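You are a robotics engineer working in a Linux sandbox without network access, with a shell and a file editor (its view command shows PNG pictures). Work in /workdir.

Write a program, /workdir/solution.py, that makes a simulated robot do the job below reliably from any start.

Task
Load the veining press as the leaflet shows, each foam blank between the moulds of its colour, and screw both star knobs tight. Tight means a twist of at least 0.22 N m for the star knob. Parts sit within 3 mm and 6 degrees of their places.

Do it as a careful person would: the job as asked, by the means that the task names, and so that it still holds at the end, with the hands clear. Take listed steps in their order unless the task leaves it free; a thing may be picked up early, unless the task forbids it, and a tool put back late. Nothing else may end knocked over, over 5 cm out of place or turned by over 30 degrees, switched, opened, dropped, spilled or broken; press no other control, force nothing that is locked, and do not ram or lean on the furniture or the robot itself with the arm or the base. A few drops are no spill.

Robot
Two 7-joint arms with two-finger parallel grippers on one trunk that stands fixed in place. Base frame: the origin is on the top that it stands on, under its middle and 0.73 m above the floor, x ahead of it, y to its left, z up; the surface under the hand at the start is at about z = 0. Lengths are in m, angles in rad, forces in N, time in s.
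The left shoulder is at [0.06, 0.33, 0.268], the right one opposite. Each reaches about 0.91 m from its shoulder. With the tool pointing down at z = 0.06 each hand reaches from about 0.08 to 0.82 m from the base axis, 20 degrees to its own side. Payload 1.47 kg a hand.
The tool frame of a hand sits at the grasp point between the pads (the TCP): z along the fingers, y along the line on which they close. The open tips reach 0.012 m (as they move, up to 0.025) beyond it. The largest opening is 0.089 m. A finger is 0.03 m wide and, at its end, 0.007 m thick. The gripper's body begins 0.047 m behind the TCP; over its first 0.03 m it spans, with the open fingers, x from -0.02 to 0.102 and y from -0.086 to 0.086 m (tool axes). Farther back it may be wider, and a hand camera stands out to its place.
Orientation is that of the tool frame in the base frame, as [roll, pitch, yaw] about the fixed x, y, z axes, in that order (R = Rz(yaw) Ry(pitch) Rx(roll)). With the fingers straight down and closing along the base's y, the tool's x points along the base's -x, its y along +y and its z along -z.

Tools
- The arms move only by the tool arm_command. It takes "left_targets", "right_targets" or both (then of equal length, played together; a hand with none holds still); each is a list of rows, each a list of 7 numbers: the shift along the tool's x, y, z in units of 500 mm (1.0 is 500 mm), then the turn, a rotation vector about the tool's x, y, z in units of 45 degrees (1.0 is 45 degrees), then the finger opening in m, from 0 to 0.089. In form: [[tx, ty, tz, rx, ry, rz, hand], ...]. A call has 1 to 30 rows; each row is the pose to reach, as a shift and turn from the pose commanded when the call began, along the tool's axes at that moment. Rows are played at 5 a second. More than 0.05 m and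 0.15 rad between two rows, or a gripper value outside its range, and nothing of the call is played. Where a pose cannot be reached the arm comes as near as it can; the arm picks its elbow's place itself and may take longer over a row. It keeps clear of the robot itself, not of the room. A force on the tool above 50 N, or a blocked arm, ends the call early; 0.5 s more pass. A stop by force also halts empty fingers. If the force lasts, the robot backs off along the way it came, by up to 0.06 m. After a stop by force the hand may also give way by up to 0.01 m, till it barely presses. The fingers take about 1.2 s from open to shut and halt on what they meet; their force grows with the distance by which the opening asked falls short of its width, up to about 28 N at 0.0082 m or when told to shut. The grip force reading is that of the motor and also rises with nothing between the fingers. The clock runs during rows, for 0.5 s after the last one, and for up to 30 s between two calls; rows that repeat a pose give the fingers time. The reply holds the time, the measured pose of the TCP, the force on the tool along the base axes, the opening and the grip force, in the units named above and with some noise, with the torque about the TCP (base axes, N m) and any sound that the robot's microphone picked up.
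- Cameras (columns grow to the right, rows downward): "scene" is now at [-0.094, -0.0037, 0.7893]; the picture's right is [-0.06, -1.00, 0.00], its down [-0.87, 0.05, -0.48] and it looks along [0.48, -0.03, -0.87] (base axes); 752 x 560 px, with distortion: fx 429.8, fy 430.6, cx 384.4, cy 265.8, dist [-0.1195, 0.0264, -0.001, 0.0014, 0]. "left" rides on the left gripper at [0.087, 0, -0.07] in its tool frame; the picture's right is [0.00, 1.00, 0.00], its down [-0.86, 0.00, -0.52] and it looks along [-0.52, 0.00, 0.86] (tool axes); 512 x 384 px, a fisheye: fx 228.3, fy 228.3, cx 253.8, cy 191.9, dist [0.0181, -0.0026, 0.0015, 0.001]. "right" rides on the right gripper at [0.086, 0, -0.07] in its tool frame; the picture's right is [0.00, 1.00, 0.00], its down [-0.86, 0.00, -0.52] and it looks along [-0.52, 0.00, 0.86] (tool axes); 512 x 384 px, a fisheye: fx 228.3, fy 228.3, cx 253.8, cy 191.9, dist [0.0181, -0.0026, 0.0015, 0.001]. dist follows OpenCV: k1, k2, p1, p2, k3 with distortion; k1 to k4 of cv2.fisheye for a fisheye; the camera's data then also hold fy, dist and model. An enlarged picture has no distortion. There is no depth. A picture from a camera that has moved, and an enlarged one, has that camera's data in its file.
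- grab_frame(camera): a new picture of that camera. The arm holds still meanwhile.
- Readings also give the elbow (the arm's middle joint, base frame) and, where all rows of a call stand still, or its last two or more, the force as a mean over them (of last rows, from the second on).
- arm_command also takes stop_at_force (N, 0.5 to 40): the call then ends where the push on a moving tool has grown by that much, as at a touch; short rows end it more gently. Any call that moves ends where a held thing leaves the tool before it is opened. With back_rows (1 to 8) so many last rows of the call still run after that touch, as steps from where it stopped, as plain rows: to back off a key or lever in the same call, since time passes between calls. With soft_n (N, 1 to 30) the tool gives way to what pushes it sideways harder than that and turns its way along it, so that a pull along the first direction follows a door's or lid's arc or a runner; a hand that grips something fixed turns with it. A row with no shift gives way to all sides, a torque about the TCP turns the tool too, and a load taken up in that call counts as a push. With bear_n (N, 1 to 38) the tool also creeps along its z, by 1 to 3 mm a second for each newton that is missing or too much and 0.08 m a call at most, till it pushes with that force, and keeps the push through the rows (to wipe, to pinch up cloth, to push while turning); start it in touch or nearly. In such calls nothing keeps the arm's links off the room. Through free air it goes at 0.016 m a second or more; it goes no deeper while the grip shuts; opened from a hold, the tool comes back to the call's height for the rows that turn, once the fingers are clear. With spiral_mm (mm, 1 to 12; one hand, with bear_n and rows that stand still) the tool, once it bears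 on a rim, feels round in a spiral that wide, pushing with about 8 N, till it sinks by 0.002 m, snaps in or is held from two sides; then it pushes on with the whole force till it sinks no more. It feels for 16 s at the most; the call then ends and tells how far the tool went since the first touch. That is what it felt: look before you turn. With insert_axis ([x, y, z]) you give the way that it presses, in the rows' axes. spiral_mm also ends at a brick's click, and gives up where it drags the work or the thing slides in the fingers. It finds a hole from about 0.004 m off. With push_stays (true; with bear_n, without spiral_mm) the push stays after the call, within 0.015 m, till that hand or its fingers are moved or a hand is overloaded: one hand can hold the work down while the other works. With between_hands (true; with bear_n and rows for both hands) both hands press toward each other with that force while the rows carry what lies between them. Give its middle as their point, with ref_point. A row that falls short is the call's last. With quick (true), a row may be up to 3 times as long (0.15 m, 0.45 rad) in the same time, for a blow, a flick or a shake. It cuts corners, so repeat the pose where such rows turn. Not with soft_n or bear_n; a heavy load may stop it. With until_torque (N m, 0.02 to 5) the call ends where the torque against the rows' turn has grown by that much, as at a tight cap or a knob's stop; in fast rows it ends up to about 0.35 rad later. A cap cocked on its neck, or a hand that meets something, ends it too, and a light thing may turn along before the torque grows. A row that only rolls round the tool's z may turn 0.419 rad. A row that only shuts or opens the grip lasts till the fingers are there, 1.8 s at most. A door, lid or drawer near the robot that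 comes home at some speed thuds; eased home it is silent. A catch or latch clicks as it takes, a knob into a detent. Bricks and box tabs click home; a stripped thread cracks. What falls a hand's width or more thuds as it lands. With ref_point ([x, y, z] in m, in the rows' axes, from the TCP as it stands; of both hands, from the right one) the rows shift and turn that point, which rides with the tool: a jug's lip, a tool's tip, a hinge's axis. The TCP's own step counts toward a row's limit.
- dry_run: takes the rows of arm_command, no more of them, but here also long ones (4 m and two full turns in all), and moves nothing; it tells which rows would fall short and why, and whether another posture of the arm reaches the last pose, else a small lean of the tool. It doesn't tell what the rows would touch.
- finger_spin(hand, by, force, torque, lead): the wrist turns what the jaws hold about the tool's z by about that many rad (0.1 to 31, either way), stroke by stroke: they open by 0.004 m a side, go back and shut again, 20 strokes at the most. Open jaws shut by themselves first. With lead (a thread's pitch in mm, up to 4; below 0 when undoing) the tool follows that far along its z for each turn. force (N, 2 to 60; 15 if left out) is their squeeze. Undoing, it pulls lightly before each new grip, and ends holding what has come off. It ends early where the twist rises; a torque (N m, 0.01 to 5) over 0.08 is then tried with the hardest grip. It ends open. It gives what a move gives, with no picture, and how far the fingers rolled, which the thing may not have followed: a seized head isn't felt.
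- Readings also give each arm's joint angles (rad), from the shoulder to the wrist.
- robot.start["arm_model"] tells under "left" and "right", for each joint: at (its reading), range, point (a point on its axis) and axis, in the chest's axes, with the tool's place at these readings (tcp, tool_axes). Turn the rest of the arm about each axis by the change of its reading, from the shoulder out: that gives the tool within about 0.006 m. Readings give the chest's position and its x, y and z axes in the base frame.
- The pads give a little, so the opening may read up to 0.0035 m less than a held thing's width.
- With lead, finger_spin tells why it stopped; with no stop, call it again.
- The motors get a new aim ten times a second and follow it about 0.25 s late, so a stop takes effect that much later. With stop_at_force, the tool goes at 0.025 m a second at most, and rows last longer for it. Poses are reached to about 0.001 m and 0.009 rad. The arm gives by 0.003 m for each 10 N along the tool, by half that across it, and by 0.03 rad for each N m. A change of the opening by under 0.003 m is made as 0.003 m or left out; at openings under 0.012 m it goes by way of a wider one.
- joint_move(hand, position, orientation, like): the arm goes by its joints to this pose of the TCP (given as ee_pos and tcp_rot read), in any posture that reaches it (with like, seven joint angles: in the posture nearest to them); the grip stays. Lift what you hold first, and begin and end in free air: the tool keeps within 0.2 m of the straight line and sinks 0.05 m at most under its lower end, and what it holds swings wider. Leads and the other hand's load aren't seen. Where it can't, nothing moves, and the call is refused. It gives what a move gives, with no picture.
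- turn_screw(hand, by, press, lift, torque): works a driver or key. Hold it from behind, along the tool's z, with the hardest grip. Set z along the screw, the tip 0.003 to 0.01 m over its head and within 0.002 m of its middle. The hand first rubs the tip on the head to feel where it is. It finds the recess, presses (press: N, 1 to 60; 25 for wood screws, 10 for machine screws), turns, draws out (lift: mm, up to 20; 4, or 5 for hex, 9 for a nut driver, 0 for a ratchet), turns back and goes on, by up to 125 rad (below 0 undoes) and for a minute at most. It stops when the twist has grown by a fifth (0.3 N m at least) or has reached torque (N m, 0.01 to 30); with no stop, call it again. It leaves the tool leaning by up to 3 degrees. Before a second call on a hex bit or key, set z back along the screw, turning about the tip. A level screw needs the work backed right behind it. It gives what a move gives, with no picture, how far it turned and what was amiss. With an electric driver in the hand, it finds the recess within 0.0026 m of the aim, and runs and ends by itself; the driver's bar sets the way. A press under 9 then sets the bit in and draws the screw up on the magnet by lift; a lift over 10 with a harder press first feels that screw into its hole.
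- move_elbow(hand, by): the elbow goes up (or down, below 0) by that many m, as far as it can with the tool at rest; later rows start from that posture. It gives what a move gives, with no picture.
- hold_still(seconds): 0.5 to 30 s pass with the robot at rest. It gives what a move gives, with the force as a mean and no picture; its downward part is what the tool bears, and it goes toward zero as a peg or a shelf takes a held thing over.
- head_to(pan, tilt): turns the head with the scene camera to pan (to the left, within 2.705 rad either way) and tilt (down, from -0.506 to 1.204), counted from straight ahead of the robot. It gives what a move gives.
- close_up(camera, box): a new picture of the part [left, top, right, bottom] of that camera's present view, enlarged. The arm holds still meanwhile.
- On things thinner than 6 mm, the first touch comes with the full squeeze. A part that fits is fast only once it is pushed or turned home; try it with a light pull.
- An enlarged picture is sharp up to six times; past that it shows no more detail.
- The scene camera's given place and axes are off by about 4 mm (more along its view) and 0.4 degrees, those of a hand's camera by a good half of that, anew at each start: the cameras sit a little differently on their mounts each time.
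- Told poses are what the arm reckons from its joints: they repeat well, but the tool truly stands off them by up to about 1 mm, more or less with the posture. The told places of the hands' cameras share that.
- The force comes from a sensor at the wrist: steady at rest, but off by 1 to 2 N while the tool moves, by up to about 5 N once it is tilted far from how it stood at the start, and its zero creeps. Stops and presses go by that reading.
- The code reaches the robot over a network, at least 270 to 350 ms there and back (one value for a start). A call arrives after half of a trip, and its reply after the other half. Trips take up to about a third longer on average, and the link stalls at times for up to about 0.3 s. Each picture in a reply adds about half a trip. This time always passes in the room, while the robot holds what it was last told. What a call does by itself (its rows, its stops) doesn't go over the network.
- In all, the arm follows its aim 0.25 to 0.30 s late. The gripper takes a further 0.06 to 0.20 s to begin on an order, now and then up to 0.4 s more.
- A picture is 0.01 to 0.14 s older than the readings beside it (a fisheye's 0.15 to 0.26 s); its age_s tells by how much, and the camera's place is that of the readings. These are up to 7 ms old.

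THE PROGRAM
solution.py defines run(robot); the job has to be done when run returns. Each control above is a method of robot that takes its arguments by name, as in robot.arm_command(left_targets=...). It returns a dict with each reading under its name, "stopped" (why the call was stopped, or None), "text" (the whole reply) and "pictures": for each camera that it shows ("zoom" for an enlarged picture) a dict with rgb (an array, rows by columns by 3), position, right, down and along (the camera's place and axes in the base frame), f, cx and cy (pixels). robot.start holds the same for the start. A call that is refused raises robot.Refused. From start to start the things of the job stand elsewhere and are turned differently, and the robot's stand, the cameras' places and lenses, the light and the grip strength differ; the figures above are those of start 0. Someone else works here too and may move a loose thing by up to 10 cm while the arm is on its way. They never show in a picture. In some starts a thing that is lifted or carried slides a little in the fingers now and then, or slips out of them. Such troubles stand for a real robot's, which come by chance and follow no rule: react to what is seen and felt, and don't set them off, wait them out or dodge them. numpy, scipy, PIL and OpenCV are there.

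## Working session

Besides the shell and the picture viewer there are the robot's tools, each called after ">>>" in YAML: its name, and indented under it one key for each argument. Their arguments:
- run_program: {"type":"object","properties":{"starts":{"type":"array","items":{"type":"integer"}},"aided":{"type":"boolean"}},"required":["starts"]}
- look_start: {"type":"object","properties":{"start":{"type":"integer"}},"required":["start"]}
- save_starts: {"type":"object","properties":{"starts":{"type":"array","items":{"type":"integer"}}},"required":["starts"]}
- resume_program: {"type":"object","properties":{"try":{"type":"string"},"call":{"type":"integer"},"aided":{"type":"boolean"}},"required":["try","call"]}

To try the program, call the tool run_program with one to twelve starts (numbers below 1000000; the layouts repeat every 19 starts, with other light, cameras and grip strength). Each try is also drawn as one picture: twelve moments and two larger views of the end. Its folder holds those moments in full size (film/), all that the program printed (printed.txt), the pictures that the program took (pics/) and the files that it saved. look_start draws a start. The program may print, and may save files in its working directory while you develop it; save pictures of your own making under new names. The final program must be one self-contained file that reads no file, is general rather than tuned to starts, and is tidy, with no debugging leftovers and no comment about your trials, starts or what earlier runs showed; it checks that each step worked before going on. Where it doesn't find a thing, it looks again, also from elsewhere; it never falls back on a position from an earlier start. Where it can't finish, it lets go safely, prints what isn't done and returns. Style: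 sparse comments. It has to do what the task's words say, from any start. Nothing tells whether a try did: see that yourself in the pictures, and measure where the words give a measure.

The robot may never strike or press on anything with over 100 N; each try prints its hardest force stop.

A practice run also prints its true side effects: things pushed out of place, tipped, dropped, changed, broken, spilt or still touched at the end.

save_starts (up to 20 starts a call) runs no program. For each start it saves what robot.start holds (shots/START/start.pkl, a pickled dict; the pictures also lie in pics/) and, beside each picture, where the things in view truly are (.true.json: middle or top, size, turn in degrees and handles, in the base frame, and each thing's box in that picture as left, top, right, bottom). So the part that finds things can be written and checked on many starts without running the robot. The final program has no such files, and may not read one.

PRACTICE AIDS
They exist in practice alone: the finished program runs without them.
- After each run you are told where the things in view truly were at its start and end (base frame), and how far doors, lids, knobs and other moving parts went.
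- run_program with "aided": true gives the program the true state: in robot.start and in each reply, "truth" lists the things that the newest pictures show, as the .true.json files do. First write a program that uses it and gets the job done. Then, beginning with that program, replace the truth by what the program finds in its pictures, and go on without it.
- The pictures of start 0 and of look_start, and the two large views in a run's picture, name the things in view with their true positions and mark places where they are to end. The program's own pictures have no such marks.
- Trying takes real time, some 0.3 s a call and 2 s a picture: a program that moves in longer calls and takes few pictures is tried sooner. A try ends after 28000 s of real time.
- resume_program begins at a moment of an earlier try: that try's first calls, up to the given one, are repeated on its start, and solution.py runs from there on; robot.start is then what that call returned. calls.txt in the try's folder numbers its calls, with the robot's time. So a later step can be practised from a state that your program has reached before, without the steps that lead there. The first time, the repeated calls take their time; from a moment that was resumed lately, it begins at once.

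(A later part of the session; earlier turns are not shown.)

```bash
cd /workdir && ls && wc -l src/*.py && cat build.sh && cat src/a_shapes.py
```

```text
build.sh
c1.npy
dev.py
dev.txt
devlog.py
ed.py
exp.py
fuzz.py
hs.py
kin.py
lg.sh
m1.png
m2.png
m3.png
m_base.py
m_parts.py
meas.py
mfit.py
mkresume.py
mont.py
pics
resume.py
rp.py
runs
shots
solution.py
src
src_v0
start0
stats.py
t.py
t1.py
t2.py
t3.py
t4.py
tv.py
x1.py
xcore.py
xik.py
  314 src/a_shapes.py
  356 src/b_vision.py
  276 src/c_arm.py
  365 src/d_rig.py
  699 src/e_task.py
 2010 total
#!/bin/bash
# usage: build.sh [extra files]  -> solution.py
cd /workdir && cat src/[a-z]_*.py "$@" > solution.py && python -c "import ast;ast.parse(open('solution.py').read())"
"""Loads the veining press as its leaflet shows and screws both star knobs tight.

Parts are found and measured by fitting their edges to enlarged pictures. Lengths
are in m, except in the drawings of the parts, which are in mm.
"""
import functools
import itertools
import math
from collections import namedtuple
from contextlib import suppress

import cv2
import numpy as np
from numpy.lib.stride_tricks import sliding_window_view
from scipy.optimize import least_squares
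from scipy.spatial import ConvexHull
from scipy.spatial.transform import Rotation

MM = 0.001
UP = np.array([0.0, 0.0, 1.0])


# ---------------------------------------------------------------- geometry

def turn(axis, angle):
    angle = np.asarray(angle, float)
    R = np.zeros(angle.shape + (3, 3))
    i, j = (axis + 1) % 3, (axis + 2) % 3
    R[..., axis, axis] = 1
    R[..., i, i] = R[..., j, j] = np.cos(angle)
    R[..., j, i] = np.sin(angle)
    R[..., i, j] = -np.sin(angle)
    return R


def pose(p=(0, 0, 0), R=None):
    T = np.eye(4)
    T[:3, 3] = p
    if R is not None:
        T[:3, :3] = R
    return T


def inverse(T):
    return pose(-T[:3, :3].T @ T[:3, 3], T[:3, :3].T)


def carry(T, points):
    return np.asarray(points) @ T[:3, :3].T + T[:3, 3]


def shifted(T, by):
    return pose(T[:3, 3] + by, T[:3, :3])


def spin(vector):
    return Rotation.from_rotvec(vector).as_matrix()


def spin_of(R):
    return Rotation.from_matrix(R).as_rotvec()


def wrap(angle, period=2 * math.pi):
    return (angle + period / 2) % period - period / 2


def yaw_of(T):
    return math.atan2(T[1, 0], T[0, 0])


def norm(v):
    return np.linalg.norm(v, axis=-1)


def first(items):
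    return items[0]


def rectangle(a, b, x=0.0, y=0.0):
    return np.array([(a, b), (-a, b), (-a, -b), (a, -b)], float) + (x, y)


def circle(r, x=0.0, y=0.0, n=36):
    a = np.arange(n) * 2 * math.pi / n
    return np.stack([x + r * np.cos(a), y + r * np.sin(a)], 1)


def rounded(a, b, r):
    arc = circle(r, n=16)[:5]
    corners = rectangle(a - r, b - r)
    return np.concatenate([c + arc @ turn(2, k * math.pi / 2)[:2, :2].T for k, c in enumerate(corners)])


def outline(half_length, half_widths):
    side = np.stack([np.linspace(half_length, -half_length, len(half_widths)), half_widths], 1)
    return np.concatenate([side, side[::-1] * (1, -1)])


def lift(polygon, z):
    return np.column_stack([polygon, np.full(len(polygon), float(z))])


class Solid:
    """A convex body, given by its corners."""

    def __init__(self, corners, planes=None):
        self.corners = np.asarray(corners, float)
        if planes is None:
            planes = np.unique(ConvexHull(self.corners).equations.round(7), axis=0)
        self.planes, self.low, self.high = planes, self.corners.min(0), self.corners.max(0)
        self.top = self.high[2]

    def at(self, T):
        return Solid(carry(T, self.corners), self.planes @ inverse(T))

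    def hides(self, eye, points):
        near = self.planes[:, :3] @ eye + self.planes[:, 3] + 0.3 * MM
        far = points @ self.planes[:, :3].T + self.planes[:, 3] + 0.3 * MM
        t = near / np.where(near == far, 1e-12, near - far)
        enter = np.where((near > 0) & (far <= 0), t, 0).max(1)
        leave = np.where((near <= 0) & (far > 0), t, 1).min(1)
        return (enter < leave) & ~((near > 0) & (far > 0)).any(1)


class Mouth(Solid):
    """An opening in a top: it hides what lies under that top and is not seen through it."""

    def hides(self, eye, points):
        return (points[:, 2] < self.low[2]) & ~super().hides(eye, points)


# ---------------------------------------------------------------- the parts

# log(red / green), log(blue / green)
COLOURS = {
    'board': (0.07, 0.03), 'white': (0.03, -0.07), 'wood': (0.24, -0.37), 'brass': (0.25, -0.8),
    'blue': (-0.48, 0.47), 'leaf mould': (-0.38, -0.29), 'petal mould': (0.44, 0.12),
    'leaf print': (-0.37, -0.68), 'petal print': (0.85, 0.3),
    'leaf blank': (-0.37, -0.78), 'petal blank': (0.52, 0.16),
}
PRINTS = {'leaf': outline(23, [0.2, 5.2, 9.5, 12.8, 15.05, 15.05, 11.5, 3.05]),
          'petal': outline(23, [7, 14.6, 17.1, 16.55, 14.25, 11, 7.25, 3.05])}
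BLANKS = {'leaf': outline(22.4, [0.3, 5, 9.15, 12.3, 14.48, 14.48, 11.08, 2.84]),
          'petal': outline(22.4, [6.86, 14.2, 16.5, 16, 13.7, 10.6, 6.9, 2.8])}
CAVITIES = {'leaf': outline(23.9, [0.8, 5.9, 10.4, 13.8, 16, 15.9, 12.2, 3.4]),
            'petal': outline(23.9, [7.3, 15.3, 18, 17.5, 15.2, 11.9, 7.9, 3.5])}
POCKETS = {'leaf': 37, 'petal': -37}
STUDS = (95, -95)


class Shape:
    """A part's edges, solids and colours, with the origin under its middle."""

    def __init__(self, name, count=1, period=2 * math.pi, grain=0.7, step=2.5, flip=False):
        self.name, self.count, self.period, self.flip = name, count, period, flip
        self.grain, self.step = grain * MM, step
        self.rows, self.solids, self.paints = [], [], []
        self.rests = [np.eye(3)] + [turn(1, math.pi)] * flip

    def edge(self, a, b, face, other, crease):
        """An edge between two faces; crease is its weight where both are in view."""
        n = max(1, round(norm(b - a) / self.step))
        for k in range(n):
            self.rows.append([*(a + (b - a) * (k + 0.5) / n) * MM, *(b - a) / norm(b - a), *face, *other, crease])

    def rim(self, polygon, z, up, side, crease):
        points = lift(polygon, z)
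        for a, b in zip(points, np.roll(points, -1, 0)):
            if norm(b - a) > 0.65:
                out = np.cross(b - a, UP) / norm(b - a)
                self.edge(a, b, up * UP, side * out if side else up * UP, crease)
        return self

    def solid(self, polygon, low, high):
        self.solids.append(Solid(np.concatenate([lift(polygon, low), lift(polygon, high)]) * MM))
        return self

    def sides(self, polygon, low, high):
        along = np.roll(polygon, -1, 0) - polygon
        out = lift(along[:, ::-1] * (1, -1) / norm(along)[:, None], 0)
        for k, p in enumerate(polygon):
            self.edge(np.append(p, low), np.append(p, high), out[k - 1], out[k], 0)
        return self

    def prism(self, polygon, low, high, crease=0.4):
        self.rim(polygon, high, 1, 1, crease).rim(polygon, low, -1, 1, crease)
        return self.sides(polygon, low, high).solid(polygon, low, high)

    def hole(self, polygon, z, up=1):
        return self.rim(polygon, z, up, -1, 1)

    def paint(self, colour, polygon, z):
        self.paints.append((colour, lift(polygon, z) * MM))
        return self

    def rest(self, *turns):
        """Adds other ways in which the part can lie, those nearest to upright first."""
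        self.rests += turns
        return self

    def done(self):
        rows = np.array(self.rows)
        self.points, self.tangents, self.faces, self.others = np.split(rows[:, :12], 4, 1)
        self.creases = rows[:, 12]
        self.corners = np.concatenate([s.corners for s in self.solids])
        self.size = np.append(np.ptp(self.corners[:, :2], axis=0), self.corners[:, 2].max())
        self.middle = UP * self.size[2] / 2
        self.radius = norm(self.corners - self.middle).max()
        return self


def draw_parts():
    block = rectangle(29, 24)
    margin = np.concatenate([rectangle(25, 20), rectangle(15, 21), rectangle(26.5, 13)])
    base = Shape('base', grain=1.5, step=3).prism(rectangle(42.45, 117.5), 0.65, 11.1, 0.3)
    base.paint('white', np.concatenate([rectangle(x, y) for x in (20, 35) for y in (72, 90, 110)]), 12)
    parts, side, over = [base], turn(1, math.pi / 2), turn(1, math.pi)
    sides = [side @ turn(2, k * math.pi / 2) for k in range(4)]
    for kind, y in POCKETS.items():
        inside = np.concatenate([PRINTS[kind] * s for s in (0.35, 0.55, 0.75)])
        base.rim(PRINTS[kind] + (0, y), 12, 1, 0, 1.5).paint(kind + ' print', inside + (0, y), 12)
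        base.rim(rectangle(29.68, 24.68, y=y), 16.85, 1, -1, 0.3).rim(rectangle(32.75, 27.75, y=y), 16.85, 1, 1, 0)
        for s in (1, -1):
            base.solid(rectangle(1.5, 27.7, s * 31.2, y), 12, 17).solid(rectangle(32.7, 1.5, 0, y + s * 26.2), 12, 17)
        lower = Shape(f'lower {kind} mould').prism(block, 0.65, 18).hole(CAVITIES[kind], 18)
        lower.paint(kind + ' mould', margin, 18).paint(kind + ' mould', inside, 18)
        upper = Shape(f'upper {kind} mould').prism(block, 6.3, 18.3, 0).solid(PRINTS[kind], 0, 7)
        upper.rim(PRINTS[kind], 0, -1, 1, 0.4)
        upper.rim(PRINTS[kind], 19, 1, 0, 1.5).paint(kind + ' mould', margin, 19).paint(kind + ' print', inside, 19)
        blank = Shape(f'{kind} blank', flip=True).prism(BLANKS[kind], 0, 2, 0.2).paint(kind + ' blank', inside, 2)
        parts += [lower.rest(*sides, over), upper.rest(*sides, over), blank]
    for y in STUDS:
        base.sides(circle(4, y=y), 14, 77).solid(circle(4, y=y, n=12), 12, 79).rim(circle(3, y=y, n=16), 79.1, 1, 0, 1)

    sleeve = Shape('sleeve', 2, 0, 0.6, flip=True).prism(circle(9), 0, 32).paint('white', circle(7), 32)
    sleeve.hole(circle(4.55), 32).hole(circle(4.55), 0, -1).rest(side)
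    washer = Shape('washer', 2, 0, 0.6, 1.2, flip=True).solid(circle(12), 0, 5).paint('brass', circle(8.5), 5)
    washer.rim(circle(11.57), 5, 1, 0, 1).rim(circle(11.57), 0, -1, 0, 1)
    washer.hole(circle(4.3), 5).hole(circle(4.3), 0, -1)
    bar = Shape('bar', 1, math.pi, 1.4, 4, flip=True).prism(rounded(26, 115, 4), 0, 12, 0.2)
    bar.paint('wood', np.concatenate([rectangle(15, y) for y in range(10, 111, 20)]), 12)
    for y in STUDS:
        bar.hole(circle(4.8, y=y, n=24), 12).hole(circle(4.8, y=y, n=24), 0, -1)
    star = circle(1, n=72) * (17.25 - 2.75 * np.cos(np.arange(72) * math.pi / 6))[:, None]
    knob = Shape('knob', 2, math.pi / 3).rim(star, 20, 1, 1, 0.4).rim(star, 8, -1, 1, 0.4).sides(star, 8, 20)
    knob.hole(circle(4.3), 20).hole(circle(4.3), 0, -1).prism(circle(9), 0, 8).solid(circle(14.5, n=12), 8, 20)
    for k in range(3):
        knob.solid(star[np.add.outer([6 + 12 * k, 42 + 12 * k], range(-3, 4)).ravel() % 72], 8, 20)
    knob.paint('blue', circle(10), 20).rest(side, over)
    board = Shape('board', 1, math.pi, 4, 15).prism(rectangle(160, 400), 0, 6, 0)
    board.paint('board', np.concatenate([rectangle(x, y) for x in (40, 140) for y in range(140, 400, 30)]), 6)
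    return {s.name: s.done() for s in parts + [sleeve, washer, bar, knob, board]}


def draw_holders():
    """The stands, rests and pegs that are fixed on the board, and the leaflet behind it."""
    holders = Shape('holders')
    for x, y in ((-85, 70), (15, -70)):
        holders.prism(rectangle(17, 8.5, x, 190), 6, 16).prism(circle(8, x, -255, 8), 6, 14)
        holders.prism(rectangle(30, 6, 105, y), 6, 16)
    for x in (-85, 15):
        holders.prism(circle(3.5, x, -255, 8), 14, 19).prism(circle(4, x, -190, 8), 6, 18)
    section = ((0.165, 0), (0.315, 0.27), (0.38, 0.27), (0.38, 0))
    holders.solids.append(Solid([(x, y, z) for y in (-0.3, 0.3) for x, z in section]))
    return holders.done()


SHAPES, HOLDERS, STANDS = draw_parts(), draw_holders(), 6


class Thing:
    def __init__(self, shape, T):
        self.shape, self.T = shape, T

    @property
    def middle(self):
        return carry(self.T, self.shape.middle)

    @property
    def points(self):
        return carry(self.T, self.shape.points)

    def solids(self):
        return [s.at(self.T) for s in self.shape.solids]

    def shadows(self):
        """The solids with all the room under them: what a hand coming from above has to miss."""
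        return [Solid(np.concatenate([s.corners, s.corners - 0.2 * UP])) for s in self.solids()]


def assembly(base, parts):
    """The shape of the base together with the parts that lie on it."""
    whole = Shape('base', grain=1.5)
    for part in [Thing(base, np.eye(4)), *parts]:
        shape, R = part.shape, part.T[:3, :3].T
        rows = [carry(part.T, shape.points), shape.tangents @ R, shape.faces @ R, shape.others @ R, shape.creases]
        whole.rows += list(np.column_stack(rows))
        whole.solids += part.solids()
    whole.paints = base.paints[:1] if parts else base.paints
    return whole.done()


def clearances(points, solids, most):
    """Each point's distance from the nearest solid, up to most."""
    low, high, gaps = points.min(0) - most, points.max(0) + most, np.full(len(points), most)
    for solid in solids:
        if (solid.high > low).all() and (solid.low < high).all():
            gaps = np.minimum(gaps, (solid.planes[:, :3] @ points.T + solid.planes[:, 3:]).max(0))
    return gaps


def clearance(points, solids, most=0.02):
    return clearances(points, solids, most).min()
```

```bash
cd /workdir && cat src/d_rig.py
```

```text
# ---------------------------------------------------------------- what is where

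PARTS = ['lower leaf mould', 'lower petal mould', 'upper leaf mould', 'upper petal mould', 'bar', 'knob', 'washer',
         'leaf blank', 'petal blank', 'sleeve']
BOARD_TOP = 0.006
TABLE = Solid(box_points((-1, 1), (-1, 1), (-0.1, 0), 2))


def level(T):
    return pose(T[:3, 3], turn(2, yaw_of(T)))


def on_board(T):
    return pose((*T[:2, 3], BOARD_TOP), turn(2, yaw_of(T)))


def righted(shape, T):
    """The same pose, the right way up where the part has no top, and with a level y axis as far as it can."""
    if shape.flip and T[2, 2] < -0.01:
        T = lying(shape, carry(T, shape.middle), T[:3, :3] @ turn(0, math.pi))
    if not shape.period and T[2, 2] < 0.995:
        T = T @ pose(R=turn(2, math.atan2(T[2, 1], T[2, 0])))
    return T


class Rig:
    """The robot and what it knows of the table."""

    def __init__(self, robot):
        self.robot, self.state = robot, dict(robot.start)
        self.casts = {name: np.zeros(2) for name in ('scene', 'left', 'right')}
        self.scene_correction = np.eye(4)
        self.arms = {name: Arm(self, name) for name in ('left', 'right')}
        self.board = self.base = None
        self.loose, self.phantoms, self.seated, self.last_seen = [], [], {}, {}
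        self.surveyed = False

    def call(self, name, **arguments):
        try:
            reply = getattr(self.robot, name)(**arguments)
        except self.robot.Refused as refusal:
            raise Trouble(f'{name} was refused: {refusal}')
        self.state.update(reply)
        return reply

    def close_up(self, camera, lens, uv, half):
        size = np.array(lens['rgb'].shape[1::-1])
        half = half * min(1, (size / 2 / half).min())
        uv = np.clip(uv, half, size - half)
        box = np.concatenate([uv - half, uv + half]).round().astype(int).tolist()
        return self.call('close_up', camera=camera, box=box)['pictures']['zoom']

    def scene(self, point, radius):
        lens = self.robot.start['pictures']['scene']
        view = Shot(lens)
        ray = (view.project(np.asarray(point)) - view.centre) / view.f
        uv = view.centre + view.f * ray * (1 + lens['dist'][0] * min(ray @ ray, 1))
        half = radius / view.pixel(np.asarray(point)) * np.array([1, view.size[1] / view.size[0]])
        return Shot(self.close_up('scene', lens, uv, half), self.scene_correction, self.casts['scene'])

    @property
    def walls(self):
        """The room that the arms may use; a narrow one until the board is found."""
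        x, y = self.board.T[:2, 3] if self.board else (0.32, 0.1)
        return np.array([-1, y - 0.595, 0]), np.array([x + 0.36, 1.2, 2])

    @property
    def zone(self):
        x, y = self.board.T[:2, 3]
        return np.array([0.06, y - 0.58]), np.array([x + 0.3, y + 0.56])

    @property
    def holders(self):
        return Thing(HOLDERS, self.board.T)

    def in_press(self):
        return [Thing(t.shape, self.base.T @ t.T) for t in self.seated.values()]

    def things(self):
        return ([self.base] if self.base else []) + self.in_press() + self.loose

    def obstacles(self, but=None):
        return [s for t in self.things() + [self.holders] if t is not but for s in t.shadows()] if self.board else []

    def blockers(self, but=None):
        return [s for t in self.things() if t is not but for s in t.solids()]

    def floors(self, point, margin=0.0, but=None):
        """The heights of the tops under a point, or within a margin of it."""
        solids = self.board.solids() + self.holders.solids()[:STANDS] + self.blockers(but)
        return [0.0] + [s.top for s in solids if (s.planes @ (*point[:2], s.top - MM, 1)).max() < margin]

    def ground(self, point):
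        return BOARD_TOP * (abs(carry(inverse(self.board.T), point)[:2]) < self.board.shape.size[:2] / 2).all()

    def nearer_arm(self, point):
        return self.arms['left' if point[1] > self.board.T[1, 3] - 0.05 else 'right']

    def park(self, arm):
        y = self.board.T[1, 3] if self.board else 0.1
        place = np.array([0.37, y - arm.side * 0.42, 0.3])
        if norm(arm.tool[:3, 3] - place) > 0.03:
            arm.travel(downward(place, math.pi - arm.side * 0.3))
        arm.parked = arm.joints

    def view_from(self, arm, point, height, turned=None):
        """Brings the hand's camera over a point; with turned, from that much farther round."""
        self.park(arm.other)
        poses = [downward((*point[:2], height), k * math.pi / 6) @ pose((0.03 - 0.3 * height, 0, 0)) for k in range(12)]
        like = turn(2, turned or 0) @ arm.tool[:3, :3]
        costs = [arm.posture(T)[1] + (3 if turned else 0.3) * norm(spin_of(T[:3, :3] @ like.T)) for T in poses]
        arm.travel(poses[int(np.argmin(costs))])

    def missing(self, name):
        held = [arm.held for arm in self.arms.values() if arm.held]
        return SHAPES[name].count - sum(t.shape.name == name for t in self.loose + held + list(self.seated.values()))

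    def enter(self, thing):
        """Enters a missing part in the list, unless it is known that it cannot lie there."""
        shape, middle = thing.shape, thing.middle
        foot = middle - (standing(shape, thing.T[:3, :3]) - 0.004) * UP
        sunk = clearance(foot[None], self.base.solids()[:1]) < -MM
        taken = any(norm(t.middle - middle) < 0.014 and abs(t.middle - middle)[2] < 0.011
                    and not t.shape.radius > 0.1 > shape.radius for t in self.things())
        ruled_out = any(t.shape is shape and norm(t.middle - middle) < 0.02 for t in self.phantoms)
        if self.missing(shape.name) > 0 and not (sunk or taken or ruled_out):
            self.loose.append(Thing(shape, righted(shape, thing.T)))

    def forget(self, thing):
        self.loose.remove(thing)
        self.last_seen[thing.shape.name] = thing.middle

    def gather(self, shots, names=PARTS):
        """Adds the missing parts that lie in the open in these pictures."""
        for name in names:
            if self.missing(name) > 0:
                taken = self.blockers() + self.holders.solids()[-1:]
                found = [(*f, shot) for shot in shots for f in detect(shot, SHAPES[name], self.zone, taken)]
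                for merit, thing, shot in sorted(found, key=lambda f: -f[0]):
                    self.settle(shot, thing, merit)
                    self.enter(thing)

    def scrutinize(self, shot, shape, seed, but=None):
        """The best pose of a part near a place, however it may have fallen, and its merit."""
        tops = [top for z in (0.01, 0.04) for top in self.floors(shot.ground(shot.project(seed), z), 0.004, but)]
        floors = [0.004]
        for top in sorted(tops):
            floors += [top] * int(floors[-1] + 0.009 < top < 0.07)
        return examine(shot, shape, seed, floors, self.blockers(but), True)

    def comb(self, shots, name):
        """Searches these pictures for a missing part that may have fallen over, or on to something."""
        self.gather(shots, [name])
        shape, leaflet = SHAPES[name], self.holders.solids()[-1]
        for shot in shots:
            places = seeds(shot, shape, self.zone, self.blockers(), 0.009, 0.4)
            places = (p for p in places if not leaflet.hides(shot.eye, p[None])[0])
            for seed in itertools.islice(places, 3 if shape.radius > 0.024 else 8):
                if self.missing(name) <= 0:
                    return
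                merit, T = self.scrutinize(shot, shape, seed)
                if merit > 0.8:
                    self.enter(Thing(shape, T))

    def find_board(self):
        shape = SHAPES['board']
        for radius in (0.62, 0.8, 0.55):
            shot = self.scene((0.35, 0, 0), radius)
            guesses = [pose((0.35, 0, 0), turn(2, a)) for a in np.arange(-8, 9) * 0.04]
            fits = [refine([shot], shape, T, [0.05, 0.05, 1e-4, 1e-4, 1e-4, 0.1], 0.016)
                    for _, T in search(shot, shape, guesses, 0.22)]
            T, found, _ = max(fits, key=lambda f: f[1])
            if found > 0.4:
                self.board = Thing(shape, level(T))
                self.casts['scene'] = self.casts['scene'] + colour_cast(shot, shape, T)
                return
        raise Trouble('the board is not in sight')

    def overview(self):
        """Pictures of the whole table from the head, with the arms out of the way."""
        for arm in self.arms.values():
            self.park(arm)
        if not self.board:
            self.find_board()
        return [self.scene(carry(self.board.T, (-0.055, y, 0)), 0.27) for y in (0, 0.31, -0.33)]

    def find_base(self, shot):
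        """Finds the base, with all that it holds, in a picture from the head."""
        press, best = assembly(SHAPES['base'], self.seated.values()), (0, None)
        middle = self.base.middle if self.base else carry(self.board.T, (-0.04, 0, 0.04))
        for x, y in sorted(itertools.product((0, -0.08, 0.08), (0, -0.08, 0.08, -0.16, 0.16)), key=norm):
            if best[0] < 0.8:
                best = max(best, examine(shot, press, middle + (x, y, 0), [BOARD_TOP]), key=first)
        if best[0] < 0.7:
            raise Moved('the press base is not in sight')
        self.base = Thing(SHAPES['base'], on_board(best[1]))

    def hunt(self, names, thorough=False):
        """Looks for missing parts with the hands' cameras, place by place, until all are found."""
        places = [(x, y) for x in (-0.11, 0.06) for y in (0.34, -0.36, 0.11, -0.13)]
        lost = [name for name in names if self.missing(name) > 0]
        side = 1 if lost and ('mould' in lost[0] or 'blank' in lost[0]) else -1
        for x, y in sorted(places, key=lambda p: (p[1] * side < 0, abs(p[1]) < 0.2)):
            if not any(self.missing(name) > 0 for name in names):
                return
            point = carry(self.board.T, (x, y, 0))
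            arm = self.nearer_arm(point)
            try:
                self.view_from(arm, point, 0.22)
            except Trouble:
                continue
            shots = [arm.look(point, 0.17)]
            self.gather(shots, names)
            for name in names * thorough:
                self.comb(shots, name)

    def calibrate(self, arm):
        """Finds how the hand's camera truly sits, from views of the base."""
        shape, views = SHAPES['base'], []
        self.park(arm.other)
        for x, y, z, yaw in ((-0.07, 0.02, 0.2, 3.14), (0.0, -0.03, 0.135, 1.7), (-0.035, 0.0, 0.135, 3.14),
                             (0.0, 0.03, 0.135, 4.6), (0.02, 0.0, 0.16, 5.8)):
            try:
                arm.travel(downward(carry(self.base.T, (x, y * arm.side, z)), yaw * arm.side))
            except Trouble:
                continue
            shot = arm.look(self.base.middle - 0.02 * UP, 0.135)
            merit, T = track(shot, self.base, 0.025)
            if not merit:
                raise Trouble('the press base has moved')
            self.base.T = on_board(T)
            self.casts[arm.name] = self.casts[arm.name] + 0.6 * colour_cast(shot, shape, T)
            trace = Trace(shot, shape, T, 0.7 * MM)
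            gaps, strength = trace.match(T, 1.0)
            views.append((arm.tool, trace, trace.uv + trace.normals * gaps[:, None], np.sqrt(trace.weight * strength)))
        if len(views) < 3:
            raise Trouble('too few views of the press base')

        def mounted(x):
            return arm.mount @ pose(x[:3], spin(x[3:6])) @ inverse(arm.mount)

        def errors(x):
            base, out = self.base.T @ pose((*x[6:8], 0), turn(2, x[8])), [x[:3] / 0.003, x[3:6] / 0.003]
            for tool, trace, seen, weight in views:
                trace.shot.camera = tool @ mounted(x) @ inverse(tool) @ trace.shot.told
                out.append(((trace.shot.project(carry(base, trace.points)) - seen) * trace.normals).sum(1) * weight)
            return np.concatenate(out)

        fit = least_squares(errors, np.zeros(9), loss='soft_l1', x_scale=MM)
        if np.percentile(abs(fit.fun), 90) > 2 or norm(fit.x[:3]) > 0.012:
            raise Trouble('the views of the press base disagree')
        arm.correction = mounted(fit.x)
        self.base.T = self.base.T @ pose((*fit.x[6:8], 0), turn(2, fit.x[8]))
        return fit

    def survey(self):
        self.board = self.base = None
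        self.loose, self.scene_correction = [], np.eye(4)
        shots = self.overview()
        self.find_base(shots[0])
        self.gather(shots)
        seen = self.base.T.copy()
        for name in ('right', 'left'):
            self.calibrate(self.arms[name])
        shift = self.base.T[:3, 3] - seen[:3, 3]
        if norm(shift) < 0.02:
            self.scene_correction = pose(shift)
            for thing in self.loose + [self.board]:
                thing.T = shifted(thing.T, shift)
        self.hunt(PARTS)
        self.surveyed = True

    def recover(self, name):
        """Searches for a part: where it was last, then from the head, then from the hands."""
        if name in self.last_seen:
            point = self.last_seen.pop(name) * (1, 1, 0)
            arm = self.nearer_arm(point)
            with suppress(Trouble):
                self.view_from(arm, point, 0.18)
                self.comb([arm.look(point, 0.13)], name)
        if self.missing(name) > 0:
            self.comb(self.overview(), name)
        self.hunt([name], True)
        doubted = [t for t in self.phantoms if t.shape.name == name]
        if doubted and self.missing(name) > 0:
            self.phantoms = [t for t in self.phantoms if t not in doubted]
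            self.last_seen[name] = doubted[-1].middle
            self.recover(name)

    def settle(self, shot, thing, merit):
        """Sets a part flat on what lies under it, where the picture bears that out."""
        shape, middle, R = thing.shape, thing.middle, thing.T[:3, :3]
        k = abs(R[2]).argmax()
        tilt = np.cross(R[:, k] * np.sign(R[2, k]), UP)
        if norm(tilt) > (0.2 if shape.radius < 0.1 else 0.015):
            return
        R = spin(tilt * (1 + norm(tilt) ** 2 / 6)) @ R
        height, others = standing(shape, R), self.blockers(thing)
        for floor in sorted(set(self.floors(middle, 0.012, thing)), reverse=True):
            place, off = shot.ground(shot.project(middle), floor + height), abs(middle[2] - height - floor)
            under = max(top for top in self.floors(place, but=thing) if top < floor + 0.012)
            if off < 0.012 and abs(under - floor) < MM:
                T, found, _ = refine([shot], shape, lying(shape, place, R), [0.003, 0.003, 1e-4, 1e-4, 1e-4, 0.05],
                                     1.5 * MM, others)
                if found > min(merit - 0.04, 0.8 if off < 0.0045 else 0.93):
                    thing.T = T
                    return

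    def inspect(self, arm, target):
        """Measures a part and its neighbours from close by; returns whether it is still there."""
        shape = target.shape
        wide = arm.look(target.middle, max(0.115, shape.radius + 0.03))
        gone = []
        for thing in self.loose:
            near = norm(thing.middle - target.middle) < 0.07 + shape.radius + thing.shape.radius
            if near and Trace(wide, thing.shape, thing.T, MM, self.blockers(thing)).share > 0.7:
                merit, T = track(wide, thing, others=self.blockers(thing))
                if merit:
                    thing.T = righted(thing.shape, T)
                    self.settle(wide, thing, merit)
                elif thing is not target:
                    gone.append(thing)
        self.loose = [t for t in self.loose if t not in gone]
        self.gather([wide])
        self.loose += [t for t in gone if self.missing(t.shape.name) > 0]
        close = wide if shape.radius > 0.1 else arm.look(target.middle, shape.radius + 0.014)
        merit, T = track(close, target, 0.008, self.blockers(target))
        if merit < 0.9:
            merit, T = max((merit, T), self.scrutinize(close, shape, target.middle, target), key=first)
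        if merit < 0.7:
            self.forget(target)
            self.gather([wide], [shape.name])
            self.phantoms.append(target)
            return False
        target.T = righted(shape, T)
        self.settle(close, target, merit)
        return True

    def measure_base(self, arm, point=None, radius=0.055):
        """Measures the base past what lies on it and what the hand holds; returns the pictures."""
        shots = [arm.look(self.base.middle - 0.02 * UP, 0.135)]
        if point is not None:
            shots.append(arm.look(point, radius))
        for shot in shots if arm.held else ():
            shot.blockers += Thing(arm.held.shape, arm.tool @ arm.held.T).solids()
        shape, known = self.base.shape, self.base.T

        def fit(T):
            others = [s for t in self.seated.values() for s in Thing(t.shape, T @ t.T).solids()]
            others += [s for t in self.loose for s in t.solids()]
            T, found, share = refine(shots, shape, T, [0.004, 0.004, 0.001, 0.002, 0.002, 0.04], 3 * MM, others)
            return found * (share > 0.12), level(T)

        best = fit(known)
        if best[0] < 0.88:
            best = max([best] + [fit(on_board(shifted(known, p))) for p in lift(circle(0.003, n=6), 0)], key=first)
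        if best[0] < 0.75:
            turned = [known @ pose(R=turn(2, a)) for a in np.arange(-6, 7) * 0.04]
            guesses = search(shots[0], assembly(shape, self.seated.values()), turned, 0.03)
            best = max([best] + [fit(T) for _, T in guesses], key=first)
        if best[0] < 0.6:
            raise Moved('the press base is not where it was')
        self.base.T = best[1]
        return shots
```

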